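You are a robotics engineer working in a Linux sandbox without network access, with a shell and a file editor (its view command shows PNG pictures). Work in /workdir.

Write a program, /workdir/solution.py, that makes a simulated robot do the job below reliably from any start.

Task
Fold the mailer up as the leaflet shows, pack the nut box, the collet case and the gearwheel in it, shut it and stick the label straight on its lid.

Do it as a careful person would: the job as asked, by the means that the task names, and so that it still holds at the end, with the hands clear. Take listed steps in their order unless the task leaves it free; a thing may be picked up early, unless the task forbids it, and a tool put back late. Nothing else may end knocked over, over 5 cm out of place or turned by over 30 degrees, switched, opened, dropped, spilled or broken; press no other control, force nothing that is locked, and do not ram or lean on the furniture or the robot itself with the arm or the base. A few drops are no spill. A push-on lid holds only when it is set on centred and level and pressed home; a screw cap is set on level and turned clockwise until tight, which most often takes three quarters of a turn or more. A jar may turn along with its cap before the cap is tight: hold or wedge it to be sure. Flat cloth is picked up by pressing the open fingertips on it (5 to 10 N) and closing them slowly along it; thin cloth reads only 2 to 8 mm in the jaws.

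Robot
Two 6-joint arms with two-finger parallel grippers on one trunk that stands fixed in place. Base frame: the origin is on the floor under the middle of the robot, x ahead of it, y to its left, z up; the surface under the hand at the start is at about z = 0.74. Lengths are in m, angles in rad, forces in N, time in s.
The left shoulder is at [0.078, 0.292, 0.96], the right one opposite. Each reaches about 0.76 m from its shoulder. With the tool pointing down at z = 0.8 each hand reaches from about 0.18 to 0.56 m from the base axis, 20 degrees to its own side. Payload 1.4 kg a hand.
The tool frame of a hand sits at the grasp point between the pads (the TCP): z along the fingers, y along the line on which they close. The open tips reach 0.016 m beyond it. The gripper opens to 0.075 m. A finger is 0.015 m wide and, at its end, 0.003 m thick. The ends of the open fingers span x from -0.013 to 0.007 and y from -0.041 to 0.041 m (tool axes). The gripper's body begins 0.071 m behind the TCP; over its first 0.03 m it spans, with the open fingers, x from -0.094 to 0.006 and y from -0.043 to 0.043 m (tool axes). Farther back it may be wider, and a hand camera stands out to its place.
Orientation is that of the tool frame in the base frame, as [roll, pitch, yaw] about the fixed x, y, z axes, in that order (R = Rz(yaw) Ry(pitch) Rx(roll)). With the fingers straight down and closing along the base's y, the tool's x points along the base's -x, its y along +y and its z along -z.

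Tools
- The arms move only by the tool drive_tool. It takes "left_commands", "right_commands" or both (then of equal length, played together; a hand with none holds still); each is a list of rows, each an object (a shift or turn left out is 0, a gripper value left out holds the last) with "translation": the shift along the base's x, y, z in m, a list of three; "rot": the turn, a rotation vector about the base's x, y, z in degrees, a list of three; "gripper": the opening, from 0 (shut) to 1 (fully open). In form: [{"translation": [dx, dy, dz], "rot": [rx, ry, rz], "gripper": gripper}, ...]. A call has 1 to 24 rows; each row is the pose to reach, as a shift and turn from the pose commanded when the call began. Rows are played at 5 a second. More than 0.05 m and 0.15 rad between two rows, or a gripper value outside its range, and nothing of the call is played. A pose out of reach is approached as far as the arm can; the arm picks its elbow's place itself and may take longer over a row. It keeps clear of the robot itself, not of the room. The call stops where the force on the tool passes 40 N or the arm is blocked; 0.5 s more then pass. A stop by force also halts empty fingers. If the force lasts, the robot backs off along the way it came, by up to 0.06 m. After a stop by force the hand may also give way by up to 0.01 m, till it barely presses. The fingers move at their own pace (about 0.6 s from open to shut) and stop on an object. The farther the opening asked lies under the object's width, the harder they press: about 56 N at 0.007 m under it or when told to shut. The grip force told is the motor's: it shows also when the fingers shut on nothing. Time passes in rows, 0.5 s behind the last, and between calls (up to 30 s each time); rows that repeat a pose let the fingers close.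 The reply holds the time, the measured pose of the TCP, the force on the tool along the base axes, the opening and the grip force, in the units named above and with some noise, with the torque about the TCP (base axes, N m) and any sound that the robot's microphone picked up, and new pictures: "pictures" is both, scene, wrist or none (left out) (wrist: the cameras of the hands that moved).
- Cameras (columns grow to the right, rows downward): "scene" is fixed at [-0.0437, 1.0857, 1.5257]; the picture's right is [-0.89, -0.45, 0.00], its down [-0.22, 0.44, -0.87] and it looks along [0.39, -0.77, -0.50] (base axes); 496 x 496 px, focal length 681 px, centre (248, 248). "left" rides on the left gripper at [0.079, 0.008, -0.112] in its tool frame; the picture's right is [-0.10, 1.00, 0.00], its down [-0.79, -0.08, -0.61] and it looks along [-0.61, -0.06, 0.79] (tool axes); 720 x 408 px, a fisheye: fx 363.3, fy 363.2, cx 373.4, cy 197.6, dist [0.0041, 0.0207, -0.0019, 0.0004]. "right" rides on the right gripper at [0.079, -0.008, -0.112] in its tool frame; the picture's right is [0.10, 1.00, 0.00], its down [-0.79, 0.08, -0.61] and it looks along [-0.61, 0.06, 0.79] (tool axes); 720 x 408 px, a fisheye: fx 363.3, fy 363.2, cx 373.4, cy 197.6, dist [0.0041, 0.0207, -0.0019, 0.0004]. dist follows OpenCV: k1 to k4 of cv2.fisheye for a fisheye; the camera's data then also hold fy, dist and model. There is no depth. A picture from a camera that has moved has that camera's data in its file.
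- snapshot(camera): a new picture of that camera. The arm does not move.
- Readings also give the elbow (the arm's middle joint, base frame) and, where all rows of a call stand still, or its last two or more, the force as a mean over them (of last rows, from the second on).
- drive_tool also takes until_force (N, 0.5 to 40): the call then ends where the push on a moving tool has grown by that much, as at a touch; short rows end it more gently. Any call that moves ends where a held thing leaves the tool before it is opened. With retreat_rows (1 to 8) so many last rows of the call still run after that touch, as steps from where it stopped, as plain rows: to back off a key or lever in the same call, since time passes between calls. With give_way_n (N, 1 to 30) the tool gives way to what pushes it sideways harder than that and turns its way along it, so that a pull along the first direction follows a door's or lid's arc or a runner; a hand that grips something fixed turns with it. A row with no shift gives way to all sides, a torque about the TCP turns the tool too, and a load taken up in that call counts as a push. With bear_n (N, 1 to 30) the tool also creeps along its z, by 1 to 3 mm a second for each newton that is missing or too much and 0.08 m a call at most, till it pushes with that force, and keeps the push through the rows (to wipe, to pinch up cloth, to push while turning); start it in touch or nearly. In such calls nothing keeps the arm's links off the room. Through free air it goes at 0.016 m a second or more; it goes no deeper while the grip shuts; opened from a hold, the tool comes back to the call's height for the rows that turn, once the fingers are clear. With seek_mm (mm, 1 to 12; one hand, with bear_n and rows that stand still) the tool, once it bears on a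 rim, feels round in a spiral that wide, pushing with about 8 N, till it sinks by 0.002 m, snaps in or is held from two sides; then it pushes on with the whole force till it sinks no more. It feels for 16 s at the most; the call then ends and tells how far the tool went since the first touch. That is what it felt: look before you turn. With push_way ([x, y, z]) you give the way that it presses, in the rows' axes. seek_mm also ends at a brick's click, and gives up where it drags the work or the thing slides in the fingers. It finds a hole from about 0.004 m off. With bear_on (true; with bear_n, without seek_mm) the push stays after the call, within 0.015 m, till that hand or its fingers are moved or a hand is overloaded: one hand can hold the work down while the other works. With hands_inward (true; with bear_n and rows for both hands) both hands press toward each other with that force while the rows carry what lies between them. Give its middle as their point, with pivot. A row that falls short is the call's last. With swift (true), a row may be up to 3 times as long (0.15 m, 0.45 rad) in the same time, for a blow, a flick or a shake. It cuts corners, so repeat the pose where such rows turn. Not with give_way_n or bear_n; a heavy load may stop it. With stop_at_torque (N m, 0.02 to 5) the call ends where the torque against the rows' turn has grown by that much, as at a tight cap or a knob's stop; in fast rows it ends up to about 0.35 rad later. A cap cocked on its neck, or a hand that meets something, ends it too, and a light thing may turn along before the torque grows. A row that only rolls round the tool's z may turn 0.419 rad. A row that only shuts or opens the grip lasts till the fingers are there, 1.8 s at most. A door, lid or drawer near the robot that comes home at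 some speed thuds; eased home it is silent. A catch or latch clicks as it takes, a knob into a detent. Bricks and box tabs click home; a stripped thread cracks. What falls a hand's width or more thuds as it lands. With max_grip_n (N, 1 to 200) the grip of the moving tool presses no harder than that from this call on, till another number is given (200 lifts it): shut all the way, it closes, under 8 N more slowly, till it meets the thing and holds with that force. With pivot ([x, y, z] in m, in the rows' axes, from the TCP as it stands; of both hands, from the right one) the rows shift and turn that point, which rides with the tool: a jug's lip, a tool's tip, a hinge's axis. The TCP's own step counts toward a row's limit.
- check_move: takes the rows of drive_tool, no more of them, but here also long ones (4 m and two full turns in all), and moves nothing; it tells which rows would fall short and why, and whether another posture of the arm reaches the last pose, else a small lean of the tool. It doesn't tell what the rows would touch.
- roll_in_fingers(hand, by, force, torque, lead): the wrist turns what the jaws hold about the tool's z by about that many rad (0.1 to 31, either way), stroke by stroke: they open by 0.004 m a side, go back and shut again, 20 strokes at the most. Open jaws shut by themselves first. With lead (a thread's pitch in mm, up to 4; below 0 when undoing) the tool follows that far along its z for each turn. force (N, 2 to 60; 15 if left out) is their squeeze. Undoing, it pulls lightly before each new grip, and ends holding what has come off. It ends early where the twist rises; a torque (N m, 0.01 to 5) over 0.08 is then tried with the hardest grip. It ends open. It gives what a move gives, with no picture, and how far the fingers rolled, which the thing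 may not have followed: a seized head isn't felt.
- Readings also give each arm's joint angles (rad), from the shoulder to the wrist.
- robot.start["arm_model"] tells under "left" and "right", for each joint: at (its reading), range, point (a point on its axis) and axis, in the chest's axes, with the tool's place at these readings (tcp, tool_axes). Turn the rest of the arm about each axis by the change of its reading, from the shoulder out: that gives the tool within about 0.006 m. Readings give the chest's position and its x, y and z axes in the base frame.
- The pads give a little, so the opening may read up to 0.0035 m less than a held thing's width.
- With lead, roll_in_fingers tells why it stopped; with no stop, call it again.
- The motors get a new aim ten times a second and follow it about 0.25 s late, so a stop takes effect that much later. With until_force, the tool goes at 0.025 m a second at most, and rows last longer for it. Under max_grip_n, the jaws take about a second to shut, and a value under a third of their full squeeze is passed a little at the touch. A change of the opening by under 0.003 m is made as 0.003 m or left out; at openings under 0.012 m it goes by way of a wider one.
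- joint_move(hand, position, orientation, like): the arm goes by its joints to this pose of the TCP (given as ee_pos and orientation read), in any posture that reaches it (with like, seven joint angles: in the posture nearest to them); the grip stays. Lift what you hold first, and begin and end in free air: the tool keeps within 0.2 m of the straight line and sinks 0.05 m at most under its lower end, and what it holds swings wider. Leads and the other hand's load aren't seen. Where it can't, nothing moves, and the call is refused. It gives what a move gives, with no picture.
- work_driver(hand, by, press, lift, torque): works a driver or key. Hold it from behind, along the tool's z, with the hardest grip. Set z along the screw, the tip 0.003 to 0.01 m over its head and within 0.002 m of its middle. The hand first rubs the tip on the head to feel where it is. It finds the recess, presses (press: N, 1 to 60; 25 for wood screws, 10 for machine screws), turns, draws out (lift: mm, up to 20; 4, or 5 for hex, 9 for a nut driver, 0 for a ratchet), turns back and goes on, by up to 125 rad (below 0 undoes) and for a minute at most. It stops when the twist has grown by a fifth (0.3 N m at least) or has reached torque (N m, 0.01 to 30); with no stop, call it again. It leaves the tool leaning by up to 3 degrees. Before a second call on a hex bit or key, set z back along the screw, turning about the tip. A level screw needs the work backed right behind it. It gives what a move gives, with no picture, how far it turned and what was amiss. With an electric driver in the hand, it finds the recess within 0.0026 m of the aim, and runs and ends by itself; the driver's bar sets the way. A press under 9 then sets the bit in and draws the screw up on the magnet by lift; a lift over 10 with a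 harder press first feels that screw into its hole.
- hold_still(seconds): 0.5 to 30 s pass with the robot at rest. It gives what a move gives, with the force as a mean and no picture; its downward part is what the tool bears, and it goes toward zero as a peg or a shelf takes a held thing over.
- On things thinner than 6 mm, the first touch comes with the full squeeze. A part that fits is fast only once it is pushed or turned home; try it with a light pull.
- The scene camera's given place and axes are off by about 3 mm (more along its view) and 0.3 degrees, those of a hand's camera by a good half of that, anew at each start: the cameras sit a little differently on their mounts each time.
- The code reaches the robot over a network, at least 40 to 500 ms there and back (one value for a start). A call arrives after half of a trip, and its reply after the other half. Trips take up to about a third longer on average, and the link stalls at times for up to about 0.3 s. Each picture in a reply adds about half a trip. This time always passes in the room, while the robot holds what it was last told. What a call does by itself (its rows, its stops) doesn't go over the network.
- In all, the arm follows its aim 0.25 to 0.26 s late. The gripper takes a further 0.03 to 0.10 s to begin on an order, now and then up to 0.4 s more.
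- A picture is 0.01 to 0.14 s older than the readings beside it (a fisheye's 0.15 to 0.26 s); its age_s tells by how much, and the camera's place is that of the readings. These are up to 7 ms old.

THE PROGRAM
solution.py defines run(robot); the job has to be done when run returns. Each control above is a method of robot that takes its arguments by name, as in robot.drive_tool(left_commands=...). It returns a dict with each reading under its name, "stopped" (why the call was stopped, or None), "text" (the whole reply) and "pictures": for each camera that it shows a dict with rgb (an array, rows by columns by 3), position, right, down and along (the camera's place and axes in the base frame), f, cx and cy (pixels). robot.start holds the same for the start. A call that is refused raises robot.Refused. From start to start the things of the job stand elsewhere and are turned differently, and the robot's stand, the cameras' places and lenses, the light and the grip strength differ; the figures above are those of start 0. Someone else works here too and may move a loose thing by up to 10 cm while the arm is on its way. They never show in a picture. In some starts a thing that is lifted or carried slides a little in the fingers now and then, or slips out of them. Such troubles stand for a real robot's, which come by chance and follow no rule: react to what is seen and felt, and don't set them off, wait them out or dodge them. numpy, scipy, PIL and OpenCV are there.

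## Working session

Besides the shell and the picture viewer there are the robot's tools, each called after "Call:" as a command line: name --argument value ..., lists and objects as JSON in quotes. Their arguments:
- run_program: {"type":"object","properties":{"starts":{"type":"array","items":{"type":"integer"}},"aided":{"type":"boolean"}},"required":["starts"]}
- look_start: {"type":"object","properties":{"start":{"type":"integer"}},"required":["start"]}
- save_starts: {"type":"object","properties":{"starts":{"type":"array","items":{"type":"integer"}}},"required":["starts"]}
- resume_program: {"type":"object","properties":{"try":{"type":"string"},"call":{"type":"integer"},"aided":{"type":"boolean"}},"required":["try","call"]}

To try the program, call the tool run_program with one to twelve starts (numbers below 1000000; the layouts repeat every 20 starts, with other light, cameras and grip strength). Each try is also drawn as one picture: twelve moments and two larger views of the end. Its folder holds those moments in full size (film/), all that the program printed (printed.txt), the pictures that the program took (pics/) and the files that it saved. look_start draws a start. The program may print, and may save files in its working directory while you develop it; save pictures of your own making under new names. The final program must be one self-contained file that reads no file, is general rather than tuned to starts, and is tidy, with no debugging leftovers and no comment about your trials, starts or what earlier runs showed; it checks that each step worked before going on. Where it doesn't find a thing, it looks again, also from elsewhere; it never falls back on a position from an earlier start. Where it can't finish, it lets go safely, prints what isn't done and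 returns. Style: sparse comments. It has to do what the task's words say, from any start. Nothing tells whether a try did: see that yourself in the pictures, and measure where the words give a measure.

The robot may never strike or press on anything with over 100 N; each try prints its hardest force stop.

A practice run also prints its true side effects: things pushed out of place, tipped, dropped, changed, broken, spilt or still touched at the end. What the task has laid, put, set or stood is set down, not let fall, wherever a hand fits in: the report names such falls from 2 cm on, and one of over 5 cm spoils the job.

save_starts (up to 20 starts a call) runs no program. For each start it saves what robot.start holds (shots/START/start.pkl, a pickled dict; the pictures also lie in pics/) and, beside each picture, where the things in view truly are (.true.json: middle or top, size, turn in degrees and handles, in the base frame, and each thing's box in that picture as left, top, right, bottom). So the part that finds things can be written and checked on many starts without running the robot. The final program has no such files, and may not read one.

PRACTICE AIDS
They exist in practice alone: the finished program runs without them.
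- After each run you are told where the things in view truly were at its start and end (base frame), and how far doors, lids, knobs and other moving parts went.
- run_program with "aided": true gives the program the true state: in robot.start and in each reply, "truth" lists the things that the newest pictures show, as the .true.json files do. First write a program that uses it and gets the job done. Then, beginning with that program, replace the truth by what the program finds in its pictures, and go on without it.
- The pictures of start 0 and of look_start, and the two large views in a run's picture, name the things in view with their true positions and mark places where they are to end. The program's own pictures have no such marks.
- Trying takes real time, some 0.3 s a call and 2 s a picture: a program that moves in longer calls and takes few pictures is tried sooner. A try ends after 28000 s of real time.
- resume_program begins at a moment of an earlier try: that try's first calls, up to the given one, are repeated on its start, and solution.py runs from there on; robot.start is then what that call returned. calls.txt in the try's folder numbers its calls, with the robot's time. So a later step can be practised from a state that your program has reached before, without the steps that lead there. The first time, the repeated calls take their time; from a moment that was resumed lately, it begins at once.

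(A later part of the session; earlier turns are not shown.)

```bash
cd /workdir/sol; sed -n 1,380p p4.py
```

```text
# ---------------------------------------------------------------- the job

SIZES = {'gearwheel': (39, 39), 'nut box': (56, 36), 'collet case': (60, 38)}
BERTHS = {'gearwheel': 0, 'collet case': -44, 'nut box': 44}
LID_TOP = 68
SLIDE_POINTS = [(x, 128, 0) for x in (-85, -68, 68, 85)] + [(x, 218, 0) for x in (-30, 30)]


def room_map():
    """Distance from the flat blank and from the patches where the left hand comes down beside it."""
    taken = PANEL_MAP >= 0
    taken[300 - 50:300 + 5, 300:300 + 245] = taken[300 - 105:300 + 105, 300:300 + 150] = True
    return cv2.distanceTransform(np.uint8(~taken), cv2.DIST_L2, 5)


ROOM = room_map()


def jaws(name, yaw):
    """The width of an item between the fingers, and the opening with which they come down."""
    width = SIZES[name][yaw % 180 == 0]
    return width, min(width + 24, 75)


def side_folds(name, outer, rolled):
    """A side's three hinges when its outer wall is raised and the inner one is rolled over by these angles."""
    top = np.interp(rolled, [0, 50, 120, 150, 180], [0, 4, 25, 50, 90])
    return {name + ' outer': outer, name + ' top': top, name + ' inner': rolled - top}


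class Job(Hands):
    def __init__(self, robot):
        super().__init__(robot)
        self.start, self.packed, self.label = robot.start, [], 'on the dispenser'
        self.width = self.nudges = 0

    def steps(self):
        """Each step as (what it is, test that it is done, action, most actions)."""
        at_least = lambda hinge, angle: lambda: self.folds[hinge] >= angle
        yield 'finding the things', self.knows_bench, self.survey, 3
        yield 'clearing the bench for the blank', lambda: not self.in_the_way(), self.clear_bench, 7
        yield 'raising the front wall', at_least('front', 70), self.raise_front, 7
        yield 'raising the back wall', at_least('back', 70), self.raise_back, 8
        for arm in (self.right, self.left):
            for wall in ('back', 'front'):
                ear = f'{arm.name} {wall} ear'
                yield f'folding the {ear} in', at_least(ear, 68), partial(self.fold_ear, arm, wall), 4
            yield (f'folding the {arm.name} side', lambda: arm.name + ' outer' in self.latched,
                   partial(self.fold_side, arm), 14)
        for name in BERTHS:
            yield f'packing the {name}', lambda: name in self.packed, partial(self.pack, name), 6
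        yield 'folding the flap', at_least('flap', 57), self.fold_flap, 4
        for arm in self.arms:
            yield f'folding the {arm.name} wing', at_least(arm.name + ' wing', 80), partial(self.fold_wing, arm), 4
        yield 'shutting the lid', at_least('lid', 85), self.shut_lid, 4
        yield 'sticking the label on', lambda: self.label == 'on the lid', self.stick_label, 4

    def achieve(self, done, action, most):
        self.failures = 0
        for _ in range(most):
            if done():
                return True
            try:
                action()
            except Trouble:
                self.failures += 1
                self.start_afresh()
        return done()

    def start_afresh(self):
        self.back_off()
        self.eye.unsettle(10, 5, 4)
        for arm in (self.right, self.left):
            try:
                self.stand_by(arm.other)
                if self.knows_bench():
                    self.look(arm, first=1)
            except Trouble:
                self.back_off()

    # Finding things and making room

    def knows_bench(self):
        return self.bench is not None and len(self.loose) + len(self.packed) == len(ITEMS)

    def note_things(self, view):
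        for name in ITEMS:
            found = None if name in self.packed else find_thing(view, name, TABLE, partial(self.may_lie, name))
            if found is not None:
                self.loose[name] = found
        if view.arm is self.right:
            found = find_thing(view, 'label', TABLE + LABEL_HEIGHT, lambda p: -400 < p[1] - self.frame[1, 3] < -80)
            if found is not None:
                self.bench = on_table(*found[:2, 3])

    def may_lie(self, name, point):
        """On the bench; the pale collets in their case are not the gearwheel."""
        case = self.loose.get('collet case') if name == 'gearwheel' else None
        return (150 < point[0] < 640 and -100 < point[1] - self.frame[1, 3] < 750
                and (case is None or math.dist(case[:2, 3], point[:2]) > 30))

    def survey(self):
        """Find the blank, the items and the label, and learn from the pictures how the arms truly stand."""
        for arm in (self.right, self.left):
            view = self.snap(arm)
            if arm.opening > 70:
                self.eye.check_mount(view)
            if self.see(view, flat=True):
                self.note_things(view)
        for arm in (self.right, self.left):
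            self.stand_by(arm.other)
            for x, y, z, yaw, pitch in ((-60, 150, 220, -10, 10), (-30, 120, 150, 70, 15), (-70, 40, 110, 20, 15)):
                centre = np.clip(self.frame[:2, 3], (340, -200), (440, 100))
                G = pose([*centre + (x, arm.side * y), TABLE + z], pitched(-arm.side * yaw, pitch))
                if self.tightness(arm, [G], 0, self.blocks()) <= 0:
                    self.travel(arm, G, hold=2)
                    view = self.snap(arm)
                    if self.see(view, flat=True):
                        self.note_things(view)
        self.stand_by(self.left)
        for y in (-200, -320, -100):
            if self.bench is None:
                self.travel(self.right, pose([320, self.frame[1, 3] + y, 1000], pitched(0, 25)), hold=2)
                self.note_things(self.snap(self.right))
        self.stand_by(self.right)
        for name in ITEMS:
            if name not in self.loose:
                self.find_item(name)

    def find_item(self, name):
        """Look where it was last seen, then all over the left half of the bench."""
        last = self.loose.pop(name, None)
        spots = [] if last is None else [(last[:3, 3], 220)]
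        spots += [([x, self.frame[1, 3] + y, TABLE], 330) for x in (300, 420) for y in (280, 460, 130)]
        spots += [(self.frame[:3, 3], 260)]
        for point, distance in spots:
            view = self.look_at(self.left, point, distance)
            if view is not None:
                self.note_things(view)
            if name in self.loose:
                return self.loose[name]
        raise Trouble(f'the {name} is not to be seen')

    def spot(self, stage):
        """Where the mailer has to stand, between the robot's body, the wall, the dispenser and the leaflet."""
        x, y = self.bench[:2, 3]
        ahead, aside = {'front': ((346, 370, 388, 438), (222, 222, 222, 212)),
                        'back': ((304, 304, 315, 360), (227, 227, 235, 235)),
                        'right': ((358, 372, 380, 380), (305, 265, 245, 235)),
                        'left': ((356, 370, 375, 380), (138, 156, 215, 235)),
                        'lid': ((376, 383, 383, 383), (165, 210, 220, 235))}[stage]
        depths = 460, 510, 560, 610
        return on_table(np.interp(x, depths, ahead), y + np.interp(x, depths, aside))

    def room_for(self, name, T):
        """How far an item at this pose stays from everywhere the blank is going to be."""
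        stops = [self.frame] + [self.spot(stage) for stage in ('front', 'back', 'right', 'left')]
        frames = [between(a, b, u) for a, b in zip(stops, stops[1:]) for u in np.linspace(0, 1, 6)]
        P = np.vstack([apply(inv(frame) @ T, SHAPES[name]) for frame in frames])
        return ROOM[tuple(np.clip(P[:, :2] + 300, 0, 599).astype(int).T)].min()

    def in_the_way(self):
        return sorted((name for name, T in self.loose.items() if self.room_for(name, T) < 12),
                      key=lambda name: -self.loose[name][1, 3])

    def clear_bench(self):
        name = self.in_the_way()[0]
        self.stand_by(self.right)
        self.find_item(name)
        self.park(name)

    def grasp_pose(self, T, yaw, pitch):
        R = pitched(heading(T) + yaw, pitch)
        return pose(T[:3, 3] + (3 + 9 * sin(abs(pitch))) * UP - R @ TIP, R)

    def can_grasp(self, name, T, yaw, pitch):
        G = self.grasp_pose(T, yaw, pitch)
        return self.tightness(self.left, [G, back(G, 0, 45)], jaws(name, yaw)[1], self.blocks(6, ('table', name))) <= 0

    def grasps(self, name, T, pitches, yaws=(0, 180)):
        """The turns and pitches with which the left hand can take an item at this pose."""
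        yaws = sorted(range(0, 360, 20) if name == 'gearwheel' else yaws, key=lambda a: -cos(heading(T) + a + 55))
        return ((yaw, pitch) for pitch in pitches for yaw in yaws if self.can_grasp(name, T, yaw, pitch))

    def pick(self, name, yaw, pitch):
        arm, T = self.left, self.loose[name]
        self.travel(arm, back(self.grasp_pose(T, yaw, pitch), 0, 45), jaws(name, yaw)[1], hold=2, max_grip_n=20)
        again = find_thing(self.snap(arm), name, TABLE, partial(self.may_lie, name))
        if again is None:
            raise Trouble(f'the {name} is no longer there')
        again = min(again, again @ pose(ZERO, rz(180)), key=lambda found: gap(found, T)[1])
        if max(gap(again, T)) > 15:
            raise Trouble(f'the {name} has been moved')
        G = self.grasp_pose(again, yaw, pitch)
        self.go(arm, [back(G, 0, 25), G], hold=2, step=8)
        self.go(arm, opening=0, hold=6)
        self.width = jaws(name, yaw)[0]
        self.check_grip(name)
        self.go(arm, back(G, 0, 35), step=12)
        self.check_grip(name)

    def check_grip(self, name):
        if not (14 if name == 'gearwheel' else self.width - 7) < self.left.opening < self.width + 4:
            raise Trouble(f'the {name} is not in the fingers')

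    def park(self, name):
        """Put an item on the nearest free spot, turned so that it can be packed from there."""
        arm, T = self.left, self.loose[name]
        x, y = self.bench[:2, 3]
        spots = [on_table(a, b, turn) for a in np.arange(max(x + BENCH_EDGE + 50, 250), x - 75, 25)
                 for b in np.arange(y + 440, y + 730, 20) for turn in (-70, -40)]
        others = [other[:3, 3] for key, other in self.loose.items() if key != name]
        spots = [S for S in spots if cdist([S[:3, 3]], others or [ZERO]).min() > 75
                 and (self.latched or self.room_for(name, S) > 25)]
        spots.sort(key=lambda S: gap(S, T)[0])
        pitches = 15, 0, 30, -15
        yaw, pitch = next(chain(self.grasps(name, T, pitches), self.grasps(name, T, pitches, (90, 270)), [(None, 0)]))
        turn = 0 if yaw is None or name == 'gearwheel' else yaw % 180
        target = next((S for S in spots if self.can_grasp(name, S, 0, 35) and self.can_grasp(name, S, turn, pitch)), None)
        if target is None or yaw is None:
            raise Trouble(f'there is no room to move the {name}')
        self.pick(name, yaw, pitch)
        G = self.grasp_pose(target, turn, pitch)
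        del self.loose[name]
        try:
            self.travel(arm, back(G, 0, 35), None, step=20)
            self.check_grip(name)
            self.go(arm, G, hold=2, step=8)
            self.go(arm, opening=arm.opening + 16, hold=3)
            self.go(arm, back(G, 0, 50))
        finally:
            self.loose[name] = on_table(*apply(arm.pose(), TIP)[:2], heading(target))
        self.find_item(name)

    # Moving the mailer

    def bring_to(self, stage):
        spot = self.spot(stage)
        low, high = (-8, -10, -5), (8, 12, 5)
        if stage == 'front' and not self.failures:
            low, high = ((-4, -45, -12), (60, 45, 12)) if spot[0, 3] < 410 else ((-4, -30, -5), (15, 15, 12))
        for slack in (1.3, 1, 1, 1.3, 2):
            off = inv(spot) @ self.frame
            off = np.array([off[0, 3], off[1, 3], heading(off)]) / slack
            if (low < off).all() and (off < high).all():
                return
            self.release()
            if self.folds['front'] < 55:
                arm = self.slide(spot @ pose([6, 0, 0]))
            else:
                arm = self.left if self.folds['right inner'] > 15 and not self.latched else self.right
                self.stand_by(arm.other)
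                self.hold_front(arm, spot)
                self.release()
            self.look(arm)
        raise Trouble('the mailer cannot be brought to its place')

    def slide(self, spot):
        """Take the flat blank lightly between the fingertips of both hands and slide it."""
        def G(arm, frame, point, out=0, up=0):
            pitch = np.interp(apply(frame, point)[0], [280, 520], [0, 26])
            edge = Edge(self, arm, (point[0], 0), arm.side * 90, abs(point[1]), pitch)
            return frame @ inv(self.frame) @ edge.at(0, 10, 56, 0, out, up + level[arm])

        def both(stations, squeeze, down, **options):
            line = stations[-1][0][:3, :3] @ (points[self.right] - points[self.left])
            self.body.move({arm: ([G(arm, frame, points[arm], *rest) for frame, *rest in stations],
                                  arm.side * squeeze * line / np.linalg.norm(line) - down * UP, None)
                            for arm in self.arms}, **options)

        for arm in self.arms:
            self.stand_by(arm)
        blocks, here, choices, level = self.blocks(8, ('table', 'mailer')), self.frame, [], dict.fromkeys(self.arms, 0)
        for share in (1, 0.7, 0.4):
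            end = between(here, spot, share)
            rated = [[(max(self.tightness(arm, [G(arm, frame, point, 8) for frame in (here, end)], 56, blocks),
                           self.bench[0, 3] + BENCH_EDGE + 20 - apply(here, point)[0]), point)
                      for point in np.array(SLIDE_POINTS) * [1, arm.side, 1]] for arm in self.arms]
            choices += [(max(a, b, 0) + abs(p[0] - q[0]) / 30 + (p[1] - q[1]) / 100 - 10 * share, end, p, q)
                        for a, p in rated[0] for b, q in rated[1] if abs(p[0] - q[0]) < 0.35 * (p[1] - q[1])]
        _, spot, *points = min(choices, key=lambda choice: choice[0])
        points = dict(zip(self.arms, points))
        for arm in self.arms:
            self.travel(arm, G(arm, here, points[arm], 9, 35), 56, hold=0, max_grip_n=40)
        both([(here, 8, 6)], 0, 0, hold=1)
        both([(here, 8)], 0, 4, hold=1, step=1)
        level = {arm: -np.clip(arm.lag()[2], -7, 7) for arm in self.arms}
        both([(here, 4), (here, 0)], 4.5, 3, hold=2, step=2)
        self.eye.expect_at(spot, 15, 6)
        both([(spot, 0)], 4.5, 2.5, hold=3, step=5, turn=1.5)
        both([(spot, 0)], 0, 0, hold=2)
        both([(spot, 8, 4), (spot, 12, 40)], 0, 0, step=10)
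        self.frame = spot
        self.stand_by(self.left)
        return self.right

    def hold_front(self, arm, spot):
        """Pinch the front wall from the side, carry the mailer to this spot and hold it down there."""
        def G(z):
            wall = pose([-51.5, 0, 0], ry(min(self.folds['front'], 90) - 90))
            return self.frame @ wall @ inv(self.frame) @ self.tip_at(arm, 0, arm.side * 45, z, -arm.side * 90, 48)

        if self.holds_at(arm, G(50)):
            return
        self.release()
        self.travel(arm, back(G(85), 20), 40, hold=0, max_grip_n=22)
        self.go(arm, [back(G(70), 10), G(50)], hold=2, step=15)
        self.pinch(arm, 22)
        self.frame = spot
        self.eye.expect_at(spot, 8, 4)
        self.go(arm, G(52), hold=3, step=10, turn=3)
        if np.linalg.norm(self.lag(arm)[:2]) > 3:
            self.go(arm, force=np.clip(0.2 * self.lag(arm), -2, 2) * [1, 1, 0], hold=3)
        self.go(arm, G(50), -(8 if len(self.latched) == 6 else 1) * UP, hold=3)
        self.take_hold(arm, (-51.5, arm.side * 45))

    # Front and back wall

    def raise_front(self):
        self.bring_to('front')
        arm, start = self.right, self.folds['front']
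        if start < 8:
            self.press(self.left, 20, 24, -82, 42, roll=-16)
            self.expect(front=(16, 10))
            self.pry(arm, (-51.5, -34), 180, 65, 52, 10, 1.7)
        else:
            self.press(self.left, 20, 68, -86, 40, roll=-8)
            self.expect(front=(78, 28), left_front_ear=(-8, 8), right_front_ear=(-8, 8))
            edge, depth = Edge(self, arm, (-51.5, -48), 180, 65, 26), np.clip(65 * sin(start) - 3, 2, 22)
            G = lambda angle, out=0, up=1: edge.at(angle, 8, 60, depth, out, up)
            self.travel(arm, G(start, 14, depth + 20), 60, hold=0, max_grip_n=40)
            self.go(arm, G(start, 14), hold=1, step=8)
            self.go(arm, G(start), edge.force(0, 3 + 2 * cos(start)), hold=2)
            angles = np.linspace(start, 78, int((78 - start) / 5) + 2)[1:]
            self.go(arm, [G(a) for a in angles], [edge.force(a / 2, 3 * cos(a) + 2.5, 1) for a in angles], hold=1)
            face = lambda angle, up=0: edge.at(angle, 8, 60, up=up, inset=15)
            self.overfold(arm, lambda a: (face(a), edge.way(a + 90)), [90, 110, 120, 132, 140, 147])
            self.go(arm, [face(a) for a in (110, 85, 68)], [ZERO], hold=2)
            self.go(arm, face(68, 70))
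        self.look(arm, 'front', first=1)

    def raise_back(self):
        self.bring_to('back')
        if self.folds['back'] >= 28:
            self.push_back()
        elif self.folds['right wing'] >= 7:
            self.lift_back()
        else:
            self.stand_by(self.right)
            self.press(self.left, 150, 18, -70, 32)
            self.expect(right_wing=(14, 10))
            self.pry(self.right, (178, -72.5), -90, 55.5, 42, 8)
        self.look(self.right, 'back', 'lid', 'right wing')

    def lift_back(self):
        """Use the right wing as a handle to lift the lid and the back wall."""
        arm, start = self.right, min(self.folds['right wing'], 45)
        self.press(self.left, 150, 18, -70, 32)
        self.expect(right_wing=(10, 18))
        edge, depth = Edge(self, arm, (178, -72.5), -90, 55.5, 14), min(55.5 * sin(start) + 1.5, 25)
        self.travel(arm, edge.at(start, 12, 54, depth, 12, 35), 54, hold=0, max_grip_n=7)
        self.go(arm, edge.at(start, 12, 54, depth, 10, 5), hold=1)
        self.go(arm, edge.at(start, 12, 54, depth, 10), -3 * UP, hold=1, step=1.5)
        self.go(arm, edge.at(start, 12, 54, depth), edge.force(0, 5) - 2 * UP, hold=2)
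        angles = np.linspace(start, 55, 9)[1:]
        self.go(arm, [edge.at(a, np.interp(a, [20, 55], [12, 35]), 54, np.interp(a, [30, 55], [depth, 20])) for a in angles],
                [edge.force(a / 2, np.interp(a, [10, 40], [5, 2]), 0.7) for a in angles], hold=1)
        openings = [54, 41, 28, 17, 6]
        self.go(arm, [edge.at(55, 35, opening, 20, up=1) for opening in openings], [ZERO], openings)
        self.pinch(arm, 7)
        self.press(self.left, -3, 45, -90, 35, 18)
        self.expect(back=(38, 16), lid=(0, 4), right_back_ear=(0, 4), left_back_ear=(0, 4))

        def G(wall, wing, skew):
            along = np.array([-sin(skew), cos(skew), 0])
            T = unfold(pose(), {'back': wall, 'right wing': wing})['right wing']
            return self.place(arm, apply(T, [177, -116, 1.5]), T[:3, :3] @ np.c_[np.cross(UP, along), UP, along], [-3, 0, 8])
```

```bash
cd /workdir/sol; sed -n 380,760p p4.py; cat wrap.py
```

```text
        angles = [2, 5, 8, 12, 16, 20, *range(25, 66, 5), *range(68, 89, 4)]
        self.go(arm, [G(a, np.interp(a, [0, 55, 88], [55, 42, 8]), np.interp(a, [0, 88], [-14, 44])) for a in angles],
                [(1 + a / 100) * np.array([-sin(a), 0, cos(a)]) for a in angles], hold=1)
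        self.go(arm, G(88, -3, 44), hold=2, max_grip_n=20)
        self.body.wait(5)
        self.go(arm, [G(80, -3, 44), G(72, 0, 44), G(66, 3, 42)], [ZERO], hold=1)
        self.go(arm, opening=60, hold=2)
        self.go(arm, back(arm.goal, 50))

    def push_back(self):
        """Hook the flap's edge, draw the lid over and stroke down it to the back wall."""
        arm = self.right
        self.press(self.left, 0, 188, -90, 38, 20)
        x, _, z = apply(unfold(pose(), self.folds)['flap'], [273.5, 0, 1.5]) - [51.5, 0, 1.5]
        start, reach = math.degrees(math.atan2(z, x)), math.hypot(x, z)
        self.expect(back=(80, 16), lid=(4, 6), flap=(2, 5), right_back_ear=(0, 5), left_back_ear=(0, 5))
        way = lambda a: np.array([cos(a), 0, sin(a)])

        def G(radius, angle, yaw=0, pitch=0, depth=0):
            return self.place(arm, [51.5, 5, 1.5] + radius * way(angle), pitched(yaw, pitch), [4, 0, 16 - depth])

        self.travel(arm, G(reach + 23, start + 5, 20, 30), hold=0, max_grip_n=20)
        self.go(arm, G(reach + 18, start, 20, np.interp(start, [40, 75], [34, 22]), 28), hold=1)
        angles = np.linspace(start, 100, 9)
        self.go(arm, [G(reach - (a - start) / 20, a, 20 - (a - start) / 4, np.interp(a, [40, 75, 100], [32, 20, 4]), 28)
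                      for a in angles], [0.9 * way(a + 90) - np.interp(a, [50, 80], [1, 0]) * way(a) for a in angles], hold=1)
        stroke = (192, 110), (150, 108), (105, 112), (97, 125), (75, 122), (57, 120)
        self.go(arm, [G(*station) for station in stroke], [1.8 * way(210)], step=12, hold=1)
        self.overfold(arm, lambda a: (G(55, a), way(a + 90)), [125, 130, 136, 142])
        self.go(arm, [G(58, 115), G(65, 95), G(90, 80), G(130, 70, 0, 5), G(190, 66, 0, 15), G(250, 68, 10, 25)],
                [ZERO], step=20)

    # Ears and sides

    def hold_for(self, arm):
        """The other hand holds the mailer down while this one works on its side."""
        self.bring_to(arm.name)
        if arm is self.right:
            return self.press(self.left, -8, 55, -90, 38, 20)
        G = lambda z: self.place(self.right, [-24, -80, z], pitched(0, 41), RAIL)
        if not self.holds_at(self.right, G(68)):
            self.release()
            self.travel(self.right, back(G(110), 40), 30, hold=0, max_grip_n=22)
            self.go(self.right, [G(100), G(74)], hold=1, step=15)
            self.go(self.right, G(69), -4 * UP, step=1)
            self.pinch(self.right, 22)
            self.right.torque = self.frame[:3, :3] @ [-700, 0, 0]
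            self.go(self.right, G(68), (2, 0, -20), hold=5)
            self.take_hold(self.right, (-10, -80))

    def fold_ear(self, arm, wall):
        self.hold_for(arm)
        ear, end = f'{arm.name} {wall} ear', 1 if wall == 'back' else -1
        start, standing = self.folds[ear], self.folds[wall]
        self.eye.expect(ear, 80, 28)
        self.eye.expect(wall, standing, 1 if self.latched else 9)

        def path(angle, gap=0):
            if wall == 'front':
                R = leaning(arm.side, np.interp(angle, [0, 60], [115, 92]), 87, 45)
            else:
                R = leaning(arm.side, *(np.interp(angle, [-8, 20, 50, 90, 120, 143], values) for values in (
                    [45, 28, 2, -35, -42, -60], [90, 80, 70, 55, 56, 50], [38, 50, 52, 52, 53, 48])))
            # The finger's friction draws the back wall upright as long as it slides downward.
            x = 51.5 + np.interp(angle, [45, 140], [33, 21] if wall == 'back' else [13, 17])
            folds = {ear: angle, wall: np.interp(angle, [0, 35], [standing, 90])}
            return self.touch(arm, ear, end * x, arm.side * 119, R, folds, gap)

        G = path(start, 10)[0]
        self.travel(arm, back(G, 40, 15), hold=0, max_grip_n=20)
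        self.go(arm, G, hold=1, step=15)
        angles = [start] + [a for a in (10, 20, 30, 45, 60, 75, 90, 105, 120, 130, 143) if a > start + 3]
        self.go(arm, [path(a)[0] for a in angles], [path(a)[1] * (0.7 + a / 150) for a in angles], step=8, hold=1)
        self.body.wait(7)
        self.go(arm, [path(a)[0] for a in (120, 100, 80, 68)] + [path(64, 4)[0]], [ZERO], step=20)
        self.go(arm, back(arm.goal, 50, 30))
        self.look(arm, ear, wall)

    def stand_wall(self, arm, wall):
        """Nudge a wall upright; the friction in its crease keeps it there."""
        end, start = 1 if wall == 'back' else -1, self.folds[wall]
        R = leaning(arm.side, 5, 90, 30) if wall == 'back' else leaning(arm.side, 100, 87, 40)
        spot = (arm.name + ' wing', 148, arm.side * 88) if wall == 'back' else (wall, -83.5, arm.side * 70)
        G = lambda angle, gap=0: self.touch(arm, *spot, R, {wall: angle}, gap)[0]
        beside = self.shifted(G(start, 12), 0, arm.side * 50, 10)
        self.travel(arm, beside, hold=0)
        self.go(arm, G(start, 12), hold=1)
        self.go(arm, [G(start), G(94)], (-1.5 * end, 0, 0), hold=3, step=6)
        self.go(arm, [G(start, 12), beside], [ZERO])
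        self.eye.expect(wall, 82, 8)

    def fold_side(self, arm):
        """One action toward a latched side: crease the inner wall, then the outer one, then roll it over."""
        self.hold_for(arm)
        name, s = arm.name, arm.side
        outer, inner = self.folds[name + ' outer'], self.folds[name + ' inner'] + self.folds[name + ' top']
        slanting = [wall for wall in ('back', 'front') if self.folds[wall] < (80 if inner < 8 or outer >= 36 else 68)]
        if slanting and self.nudges < 2 + (outer >= 36) + self.failures:
            self.nudges += 1
            for wall in slanting:
                self.stand_wall(arm, wall)
        elif inner < 8:
            self.eye.expect(name + ' inner', 20, 12)
            self.pry(arm, (-33, s * 153.5), s * 90, 64.6, 50, 8)
        elif inner < 84 and outer < 8:
            self.eye.expect(name + ' inner', 88, 28)
            self.eye.expect(name + ' top', 5, 2)
            self.swing(arm, (-25, s * 155.1), 63, inner + 1, 170, lambda a: np.interp(a, [90, 150], [25, 10]), 1.2, 18, 6)
        elif outer < 8:
            self.eye.expect(name + ' outer', 20, 12)
            self.swing(arm, (-28, s * 83.2), 72.5, 1, 52, lambda a: 18, 2.5, 22, 2)
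        elif outer < 36:
            self.eye.expect(name + ' outer', 50, 14)
            self.swing(arm, (-28, s * 83.2), 72.5, outer + 1, 92, lambda a: 25, 2.5, 24, 6)
        else:
            self.eye.expect(name + ' outer', 55, 14)
            self.eye.expect(name + ' inner', 92, 10)
            self.eye.expect(name + ' top', 15, 12)
            self.roll_over(arm, outer, min(inner, 102))
            self.latch(arm)
        self.look(arm, name + ' outer', name + ' inner')

    def roll_over(self, arm, outer, rolled):
        """Straddle the side with the open fingers, stand it up and roll the inner wall down."""
        name, s = arm.name, arm.side

        def station(outer, rolled, roll=None, opening=None):
            T = unfold(pose(), side_folds(name, outer, rolled))
            inside, outside = apply(T[name + ' inner'], [8, s * 197, 0]), apply(T[name + ' outer'], [8, s * 131, 0])
            _, y, z = inside - [*outside[:2], min(outside[2], inside[2])]
            roll, opening = roll or math.degrees(math.atan2(z, abs(y))), opening or math.hypot(y, z)
            return self.place(arm, inside + 3 * abs(cos(outer + rolled)) * UP, rx(-s * roll) @ pitched(0, 33),
                              [-3, -s * opening / 2, 16]), opening

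        G = station(outer, rolled, 37, 72)[0]
        self.travel(arm, back(G, 45, 20), 72, hold=0, max_grip_n=14)
        self.go(arm, back(G, 12), hold=1)
        for stations, force in (([(outer, rolled, 37, 72), (outer + 5, rolled + 2)], (0, 0, -0.5)),
                                ([(70, rolled), (90, rolled)], (0, -s * 1.2, -0.5)),
                                ([(90, 130)], (0, -s * 0.7, -1)), ([(90, 150)], (0, 0, -0.5))):
            poses, openings = zip(*(station(*values) for values in stations))
            self.go(arm, [arm.goal, *poses], force, [arm.opening, *openings], hold=2, step=5, turn=5)
            if np.linalg.norm(self.lag(arm)) > 18 or arm.opening > openings[-1] + 9:
                raise Trouble('the inner wall does not go down')

    def latch(self, arm):
        """Press the ridge with the gripper's rail, the wall just enclosed by the fingers, till its tab clicks home."""
        s, clicks = arm.side, self.body.clicks
        G = lambda z, y=82, pitch=42: self.place(arm, [-24, s * y, z], pitched(0, pitch), RAIL)
        self.go(arm, self.place(arm, [4, s * 76, 40], pitched(0, 38), [4, 0, 16]), ZERO, 30, hold=1)
        self.go(arm, G(79, 80), hold=1, step=6)
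        self.go(arm, G(71), -4 * UP, 21, step=1, hold=1)
        if arm.opening > 30:
            raise Trouble('the wall is not between the fingers')
        for opening in (9.9, 9 if self.failures % 2 == 0 else 11):
            self.go(arm, G(70), (2, 0, -13), 18, hold=4, max_grip_n=200)
            self.go(arm, opening=opening, hold=5)
            for force in (22, 25, 28, 31):
                if self.body.clicks == clicks and arm.load < 31:
                    self.go(arm, G(70), (force / 5, 0, -force), hold=4)
                    self.go(arm, [G(70, pitch=46), G(70)], hold=2, turn=0.7)  # rocking frees the pads' friction
            if self.body.clicks > clicks:
                self.latched += [f'{arm.name} {part}' for part in ('outer', 'top', 'inner')]
                for hinge in ('front', 'back', arm.name + ' front ear', arm.name + ' back ear'):
                    self.eye.expect(hinge, 89, 1.5)
                self.go(arm, opening=15, hold=5)
                break
        self.go(arm, G(76), ZERO, hold=3)
        self.go(arm, opening=30, hold=3, max_grip_n=20)
        self.go(arm, [G(100), back(G(110), 40)])
        if self.body.clicks == clicks:
            raise Trouble('the tab does not click home')

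    # Packing, shutting and labelling

    def pack(self, name):
        arm, y, s = self.left, BERTHS[name], np.sign(BERTHS[name])
        self.release()
        self.bring_to('lid')
        self.stand_by(self.right)
        T = self.find_item(name)
        if (np.abs(apply(inv(self.frame), T[:3, 3])[:2]) < (45, 70)).all():
            return self.count_packed(name)
        grasp = next(self.grasps(name, T, [35]), None)
        if grasp is None:
            return self.park(name)
        self.pick(name, *grasp)
        G = lambda x, z, inward=0: self.tip_at(arm, x, y - s * inward, z, -8 * s, 35, 12 * s)
        self.travel(arm, self.tip_at(arm, -25, 150, 125, 0, 35), None, hold=0, step=25)
        self.go(arm, [G(-20, 110), G(-10, 85)], step=25)
        self.check_grip(name)
        self.go(arm, [G(-1, 60), G(-1, 14), G(-1, 11, 5)], hold=2, step=12)
        self.check_grip(name)
        if self.lag(arm)[2] < -26:
            raise Trouble(f'the {name} does not go down')
        self.go(arm, opening=arm.opening + 9, hold=3)
        self.count_packed(name)
        self.go(arm, [G(-1, 60, 5), G(-10, 85), G(-20, 110)], step=25)
        self.look(arm)

    def count_packed(self, name):
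        self.packed.append(name)
        del self.loose[name]

    def fold_flap(self):
        """Crease the flap only so far that it still springs against the front wall: that keeps the lid shut."""
        self.bring_to('lid')
        arm, clamp = self.right, self.tip_at(self.left, 50, 58, 116, -90, 56)
        self.release()
        self.travel(self.left, back(clamp, 85), 50, hold=0, max_grip_n=24)
        self.go(self.left, clamp, hold=2, step=15)
        self.pinch(self.left, 24)
        self.go(self.left, clamp, -8 * UP, hold=3)
        self.take_hold(self.left, (50, 58))

        def path(angle, gap=0):
            yaw = np.interp(angle, [0, 90], [5, 25])
            R = leaning(arm.side, yaw, yaw, np.interp(angle, [0, 60, 110, 150], [30, 26, 36, 52]))
            return self.touch(arm, 'flap', np.interp(angle, [0, 40, 90], [257.5, 263.5, 265.5]), 0, R,
                              {'flap': angle, 'lid': 1}, gap)

        start = self.folds['flap']
        self.expect(flap=(66, 20), lid=(2, 5), left_wing=(0, 5))
        self.fold_in(arm, path, start, 121, 1.8, 4, (0, 0, 40), (-80, -30, 0), braced=True)
        self.release()
        self.look(arm, 'flap', 'lid', first=1)

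    def fold_wing(self, arm):
        wing, s = arm.name + ' wing', arm.side
        self.release()
        self.stand_by(arm)
        self.hold_front(arm.other, self.spot('lid'))
        self.look(arm, 'lid', wing)

        def path(angle, gap=0):
            toward = np.interp(angle, [0, 60, 100, 145], [88, 82, 65, 45])
            R = leaning(s, toward - np.interp(angle, [0, 80], [30, 75]), toward, np.interp(angle, [0, 70, 130], [48, 60, 66]))
            folds = {wing: angle, 'lid': np.interp(angle, [0, 20, 90, 130], [self.folds['lid'], 4, 3, -2])}
            return self.touch(arm, wing, np.interp(angle, [0, 60], [158.5, 147.5]), s * 109.5, R, folds, gap)

        start = self.folds[wing]
        self.eye.expect(wing, 92, 30)
        self.expect(lid=(1, 4))
        self.fold_in(arm, path, start, 162, 2.2, 6, (0, s * 60, 30), (-30, s * 60, 30))
        self.look(arm, wing)

    def shut_lid(self):
        self.release()
        if self.folds['lid'] < 20:
            self.bring_to('lid')
        self.stand_by(self.right)
        tucked = self.folds['lid'] > 64 and self.folds['flap'] > 85
        if tucked:
            self.travel(self.left, self.tip_at(self.left, -30, 0, 125, -28, 30), max_grip_n=20)
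        else:
            self.tuck(self.left, self.right)
        self.expect(lid=(82, 20), flap=(90, 12))
        self.press_lid(self.left, -35, 0, 10, 6, -28)
        self.look(self.right, 'lid', first=1)

    def tuck(self, arm, guide):
        """One hand draws the lid down by its ridge while the other guides the flap behind the front wall."""
        start, flap = self.folds['lid'], min(self.folds['flap'], 95)

        def ridge(lid, up=0):
            yaw = np.interp(lid, [10, 40], [35, 56])
            point = apply(unfold(pose(), {'back': 89, 'lid': lid})['lid'], [217, 18, 0]) + up * UP
            return self.place(arm, point, leaning(1, yaw, yaw, np.interp(lid, [0, 30, 50, 70], [66, 64, 62, 60])), [4, 0, -6])

        def nose(lid, angle, gap=0):
            R = leaning(-1, 62, 62, np.interp(lid + angle, [125, 165], [54, 60]))
            return self.touch(guide, 'flap', np.interp(lid, [50, 64], [261.5, 249.5]), -24, R, {'lid': lid, 'flap': angle}, gap)

        self.expect(lid=(50, 25), flap=(80, 15))
        self.travel(arm, ridge(start, 35), hold=0, max_grip_n=20)
        self.go(arm, ridge(start, 15), hold=1)
        angles = [start] + [a for a in (3, 6, 10, 15, 20, 25, 30, 35, 40, 46) if a > start]
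        self.go(arm, [ridge(a) for a in angles], [(3.1 - a / 55) * np.array([-sin(18), 0, -cos(18)]) for a in angles],
                step=4, hold=1)
        self.folds['lid'] = 46
        G = nose(46, flap, 10)[0]
        self.travel(guide, self.shifted(G, -30, -50, 20), hold=0, max_grip_n=20)
        self.go(guide, G, hold=1)
        for stations in ([(46, a) for a in np.linspace(flap, 119, 6)], [(50, 118), (54, 116), (58, 114), (62, 112), (66, 111)]):
            poses, ways = zip(*(nose(*station) for station in stations))
            pushes = [(0.7 + (angle - flap) / 27) * way for (_, angle), way in zip(stations, ways)]
            self.body.move({arm: self.plan(arm, [ridge(lid) for lid, _ in stations], [(-1.1, 0, -1.8)]),
                            guide: self.plan(guide, list(poses), pushes)}, step=3, hold=2)
        self.go(guide, self.shifted(guide.goal, -40, -50, 20), [ZERO])
        self.go(arm, [ridge(72), ridge(78)], -3 * UP, step=4, hold=1)
        self.go(arm, ridge(78, 15), [ZERO], hold=1)
        self.go(arm, self.tip_at(arm, -35, 0, 115, -28, 30))

    def press_lid(self, arm, x, y, force, seconds, yaw, stay=False):
        G = lambda z: self.tip_at(arm, x, y, LID_TOP + z, yaw, 30)
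        self.go(arm, G(28))
        self.go(arm, G(0), -3 * UP, step=3, hold=1)
        if self.lag(arm)[2] < -9:
            raise Trouble('the lid does not go down')
        self.go(arm, G(0), -force * UP, hold=3)
        self.body.wait(seconds)
        if not stay:
            self.go(arm, G(35), [ZERO])

    def find_label(self, arm, point, height):
        """The label's pose near this point, with its length pointing away from the robot."""
        for nth in range(3):
            view = self.look_at(arm, [*point[:2], height], 230, nth)
            found = view and find_thing(view, 'label', height, lambda p: math.dist(p[:2], point[:2]) < 120)
            if found is not None:
                return pose(found[:3, 3], rz((heading(found) + 90) % 180 - 90))
        return None

    def stick_label(self):
        self.release()
        arm, helper = self.right, self.left
        self.stand_by(helper)
        label = self.find_label(arm, self.bench[:3, 3], TABLE + LABEL_HEIGHT)
        if label is None:
            raise Trouble('the label is not to be seen')
        R = rz(65) @ ry(-72) @ rz(-90) @ DOWN
        grip = pose([-29, -19, 0] - R @ TIP, R)
        arm.contact = TIP
        self.travel(arm, back(label @ grip, 45), 30, max_grip_n=20)
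        self.go(arm, label @ grip, hold=2, step=10)
        self.go(arm, opening=0, hold=5)
        self.go(arm, [label @ pose(shift) @ grip for shift in ((-5, 0, 12), (-12, 0, 30), (-50, 0, 50))], step=4)
        self.label = 'in the hand'
        self.look(helper, 'lid', first=1)
        R = rz(62) @ ry(-74) @ rz(-90) @ DOWN
        G = lambda z, x=0, y=0: self.place(arm, [x - 29, y - 19, LID_TOP + z], R)
        self.travel(arm, G(70, 20, -60), None, hold=0, step=20)
        self.go(arm, G(55, 4, 2), hold=2, step=20)
        self.snap(helper)
        self.go(arm, [G(35, 4, 2), G(20, 1.3, 0.7), G(8), G(4)], hold=1, step=3)
        self.snap(helper)
        self.travel(helper, self.tip_at(helper, 25, 10, LID_TOP + 45, -60, 30), hold=0)
        self.press_lid(helper, 25, 10, 7, 0.5, -60)
        self.press_lid(helper, -5, 12, 7, 0.5, -60, stay=True)
        self.go(arm, opening=12, hold=3)
        self.go(arm, [G(10), G(10, -5, -40)], step=2)
        self.go(arm, G(60, -10, -80))
        self.go(helper, back(helper.goal, 0, 35), [ZERO])
        self.stand_by(arm)
        for x, y in ((-32, -20), (-34, 14), (0, -15), (30, -18)):
            self.press_lid(helper, x, y, 7, 0.5, -45)
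        self.look(helper, 'lid')
        label = self.find_label(helper, self.frame[:3, 3], TABLE + LID_TOP)
        if label is not None:
            self.label = 'on the lid'

    def finish(self):
        self.back_off()
        for arm in self.arms:
            self.stand_by(arm)


def run(robot):
    job = Job(robot)
    try:
        for what, done, action, most in job.steps():
            if not job.achieve(done, action, most):
                print(f'Not done: {what}, and all that follows.')
                break
        else:
            print('The mailer is folded, packed, shut and labelled.')
        job.finish()
    except Trouble as trouble:
        print('Stopped:', trouble)


# ================================================================ dev wrapper
import pickle, sys, traceback, time
NAMES={'front wall':'front','back wall':'back','lid':'lid','tuck flap':'flap'}
for _w in('left','right'): NAMES.update({f'{_w} {a}':f'{_w} {b}' for a,b in(('front ear',)*2,('back ear',)*2,('outer wall','outer'),('wall top','top'),('inner wall','inner'),('lid wing','wing'))})
class Done(BaseException): pass
LOG=dict(calls=[],sees=[],acts=[],finds=[]); D=dict(n=0,t=0,truth=None,job=None,folds={})
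ARMKEYS='q reading opening load command goal force torque contact cast in_step'.split()
def dump_job(job):
    import copy
    d={k:v for k,v in vars(job).items() if k not in('body','left','right','arms','eye','holder','start')}
    return copy.deepcopy(dict(job=d,holder=job.holder and job.holder.name,state=job.eye.state,doubt=job.eye.doubt,clicks=job.body.clicks,arms=[{k:getattr(a,k) for k in ARMKEYS} for a in job.arms]))
def load_job(job,s):
    import copy; s=copy.deepcopy(s)
    vars(job).update(s['job']); job.holder=s['holder'] and getattr(job,s['holder']); job.eye.state[:]=s['state']; job.eye.doubt=s['doubt']; job.body.clicks=s['clicks']
    for a,d in zip(job.arms,s['arms']): vars(a).update(d)
def stack():
    names=[]; f=sys._getframe(2)
    while f and f.f_code.co_name not in('achieve','run'):
        if f.f_code.co_name not in('go','move','play','<lambda>','both','_call','_see','act','_find','<genexpr>'): names.append(f'{f.f_code.co_name}:{f.f_lineno}')
        f=f.f_back
    return names[::-1]
def tfolds(truth): return {NAMES[t['name'][7:]]:t['now'] for t in truth or [] if t['name'][7:] in NAMES and 'now' in t}
def tframe(truth,name='mailer'):
    m=[t for t in truth or [] if t['name']==name]
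    return on_table(1e3*m[0]['centre'][0],1e3*m[0]['centre'][1],m[0]['yaw']+90*(name=='mailer')) if m else None
_real_call,_real_see,_real_find=Body.call,Hands.see,find_thing
def _call(body,tool,**k):
    if tool=='hold_still' and SCENE and k['seconds']>=2 and 'latch' not in ''.join(stack()): _call(body,'snapshot',camera='scene')
    if tool=='drive_tool' and any(w in ''.join(stack()[-2:]) for w in FILM): k['pictures']='scene'
    r=_real_call(body,tool,**k); D['n']+=1; D['t']=r.get('clock',D['t']); D['truth']=r.get('truth') if r.get('pictures') else None; job=D['job']
    LOG['calls'].append(dict(n=D['n'],t=D['t'],tool=tool,where=stack(),stopped=r.get('stopped'),heard=re.findall('heard.*',r['text']),truth=D['truth'],pic=bool(r.get('pictures')),frame=job.frame,moved=[h[0] for h in('left','right') if h+'_commands' in k],
        arms={a.name[0]:dict(goal=a.goal,pose=a.pose(),contact=a.contact,force=a.force,felt=r.get(a.name+'_wrist_force'),opening=a.opening,grip=r.get(a.name+'_gripper_force'),q=a.q) for a in body.arms}))
    if D['t']>TMAX: raise Done
    return r
def _see(job,view,flat=False):
    before=dump_job(job); t=time.process_time(); ok=_real_see(job,view,flat); tf=tfolds(D['truth']); fixed=[]; folds=dict(job.folds)
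    for h,v in tf.items():
        if FIX and abs(job.folds[h]-v)>FIX: job.eye.expect(h,v,2); fixed.append(h)
    job.folds=job.eye.folds
    LOG['sees'].append(dict(n=D['n'],t=D['t'],arm=view.arm.name,flat=flat,before=before,ok=ok,fit=getattr(job.eye,'fit',0),frame=job.frame,folds=folds,doubt=np.sqrt(np.diag(job.eye.doubt)),truth=D['truth'],tf=tf,TF=tframe(D['truth']),fixed=fixed,where=stack(),cpu=time.process_time()-t,state=job.eye.state.copy()))
    return ok
def _find(view,name,h,where):
    T=_real_find(view,name,h,where); LOG['finds'].append(dict(n=D['n'],arm=view.arm.name,name=name,h=h,T=T,true=tframe(D['truth'],name),where=stack(),job=dump_job(D['job']) if T is None or name=='label' else None)); return T
Body.call,Hands.see,find_thing=_call,_see,_find
def save(): pickle.dump(LOG,open('log.pkl','wb'))
def begin(robot):
    global CP
    if CP: CP=min(CP,key=lambda c:abs(c['t']-robot.start['clock'])); print('from',CP['run'],CP['n'])
    start=CP['start'] if CP else {k:v for k,v in robot.start.items() if k not in('pictures','truth')}
    class R:
        def __getattr__(s,k): return start if k=='start' else getattr(robot,k)
    LOG['start']=start; job=D['job']=Job(R())
    if CP: load_job(job,CP['cp']); D['n']=CP['n']; D['t']=CP['t']
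    return job
EXP={}
def run(robot):
    job=begin(robot); end='finished'
    if CP and CP['run'] in EXP:
        try: EXP[CP['run']](job)
        except Exception: print(traceback.format_exc()[-400:])
        LOG['end']='exp'; return save()
    try:
        for i,(what,done,action,most) in enumerate(job.steps()):
            if CP and i<CP['step']: continue
            if i>LAST: end='last'; break
            def act():
                e=dict(step=i,what=what,n=D['n'],t=D['t'],cp=dump_job(job),trouble=None); LOG['acts'].append(e); save()
                try: action()
                except (Trouble,robot.Refused) as x:
                    e['trouble']=str(x)[:150]+' @'+'.'.join(f'{f.name}:{f.lineno}' for f in traceback.extract_tb(x.__traceback__)[1:] if f.name not in('go','move','play'))+f' n{D["n"]}'
                    if SCENE: job.body.call('snapshot',camera='scene')
                    raise
            if not job.achieve(done,act,most): end='NOT DONE '+what; break
        else: job.finish()
    except Done: end='time at '+what
    except Exception: end=traceback.format_exc()[-500:]
    LOG['end']=end; LOG['last']=dump_job(job); save()
    print(f'{end} t{D["t"]:.0f} troubles {sum(bool(a["trouble"]) for a in LOG["acts"])}')
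```

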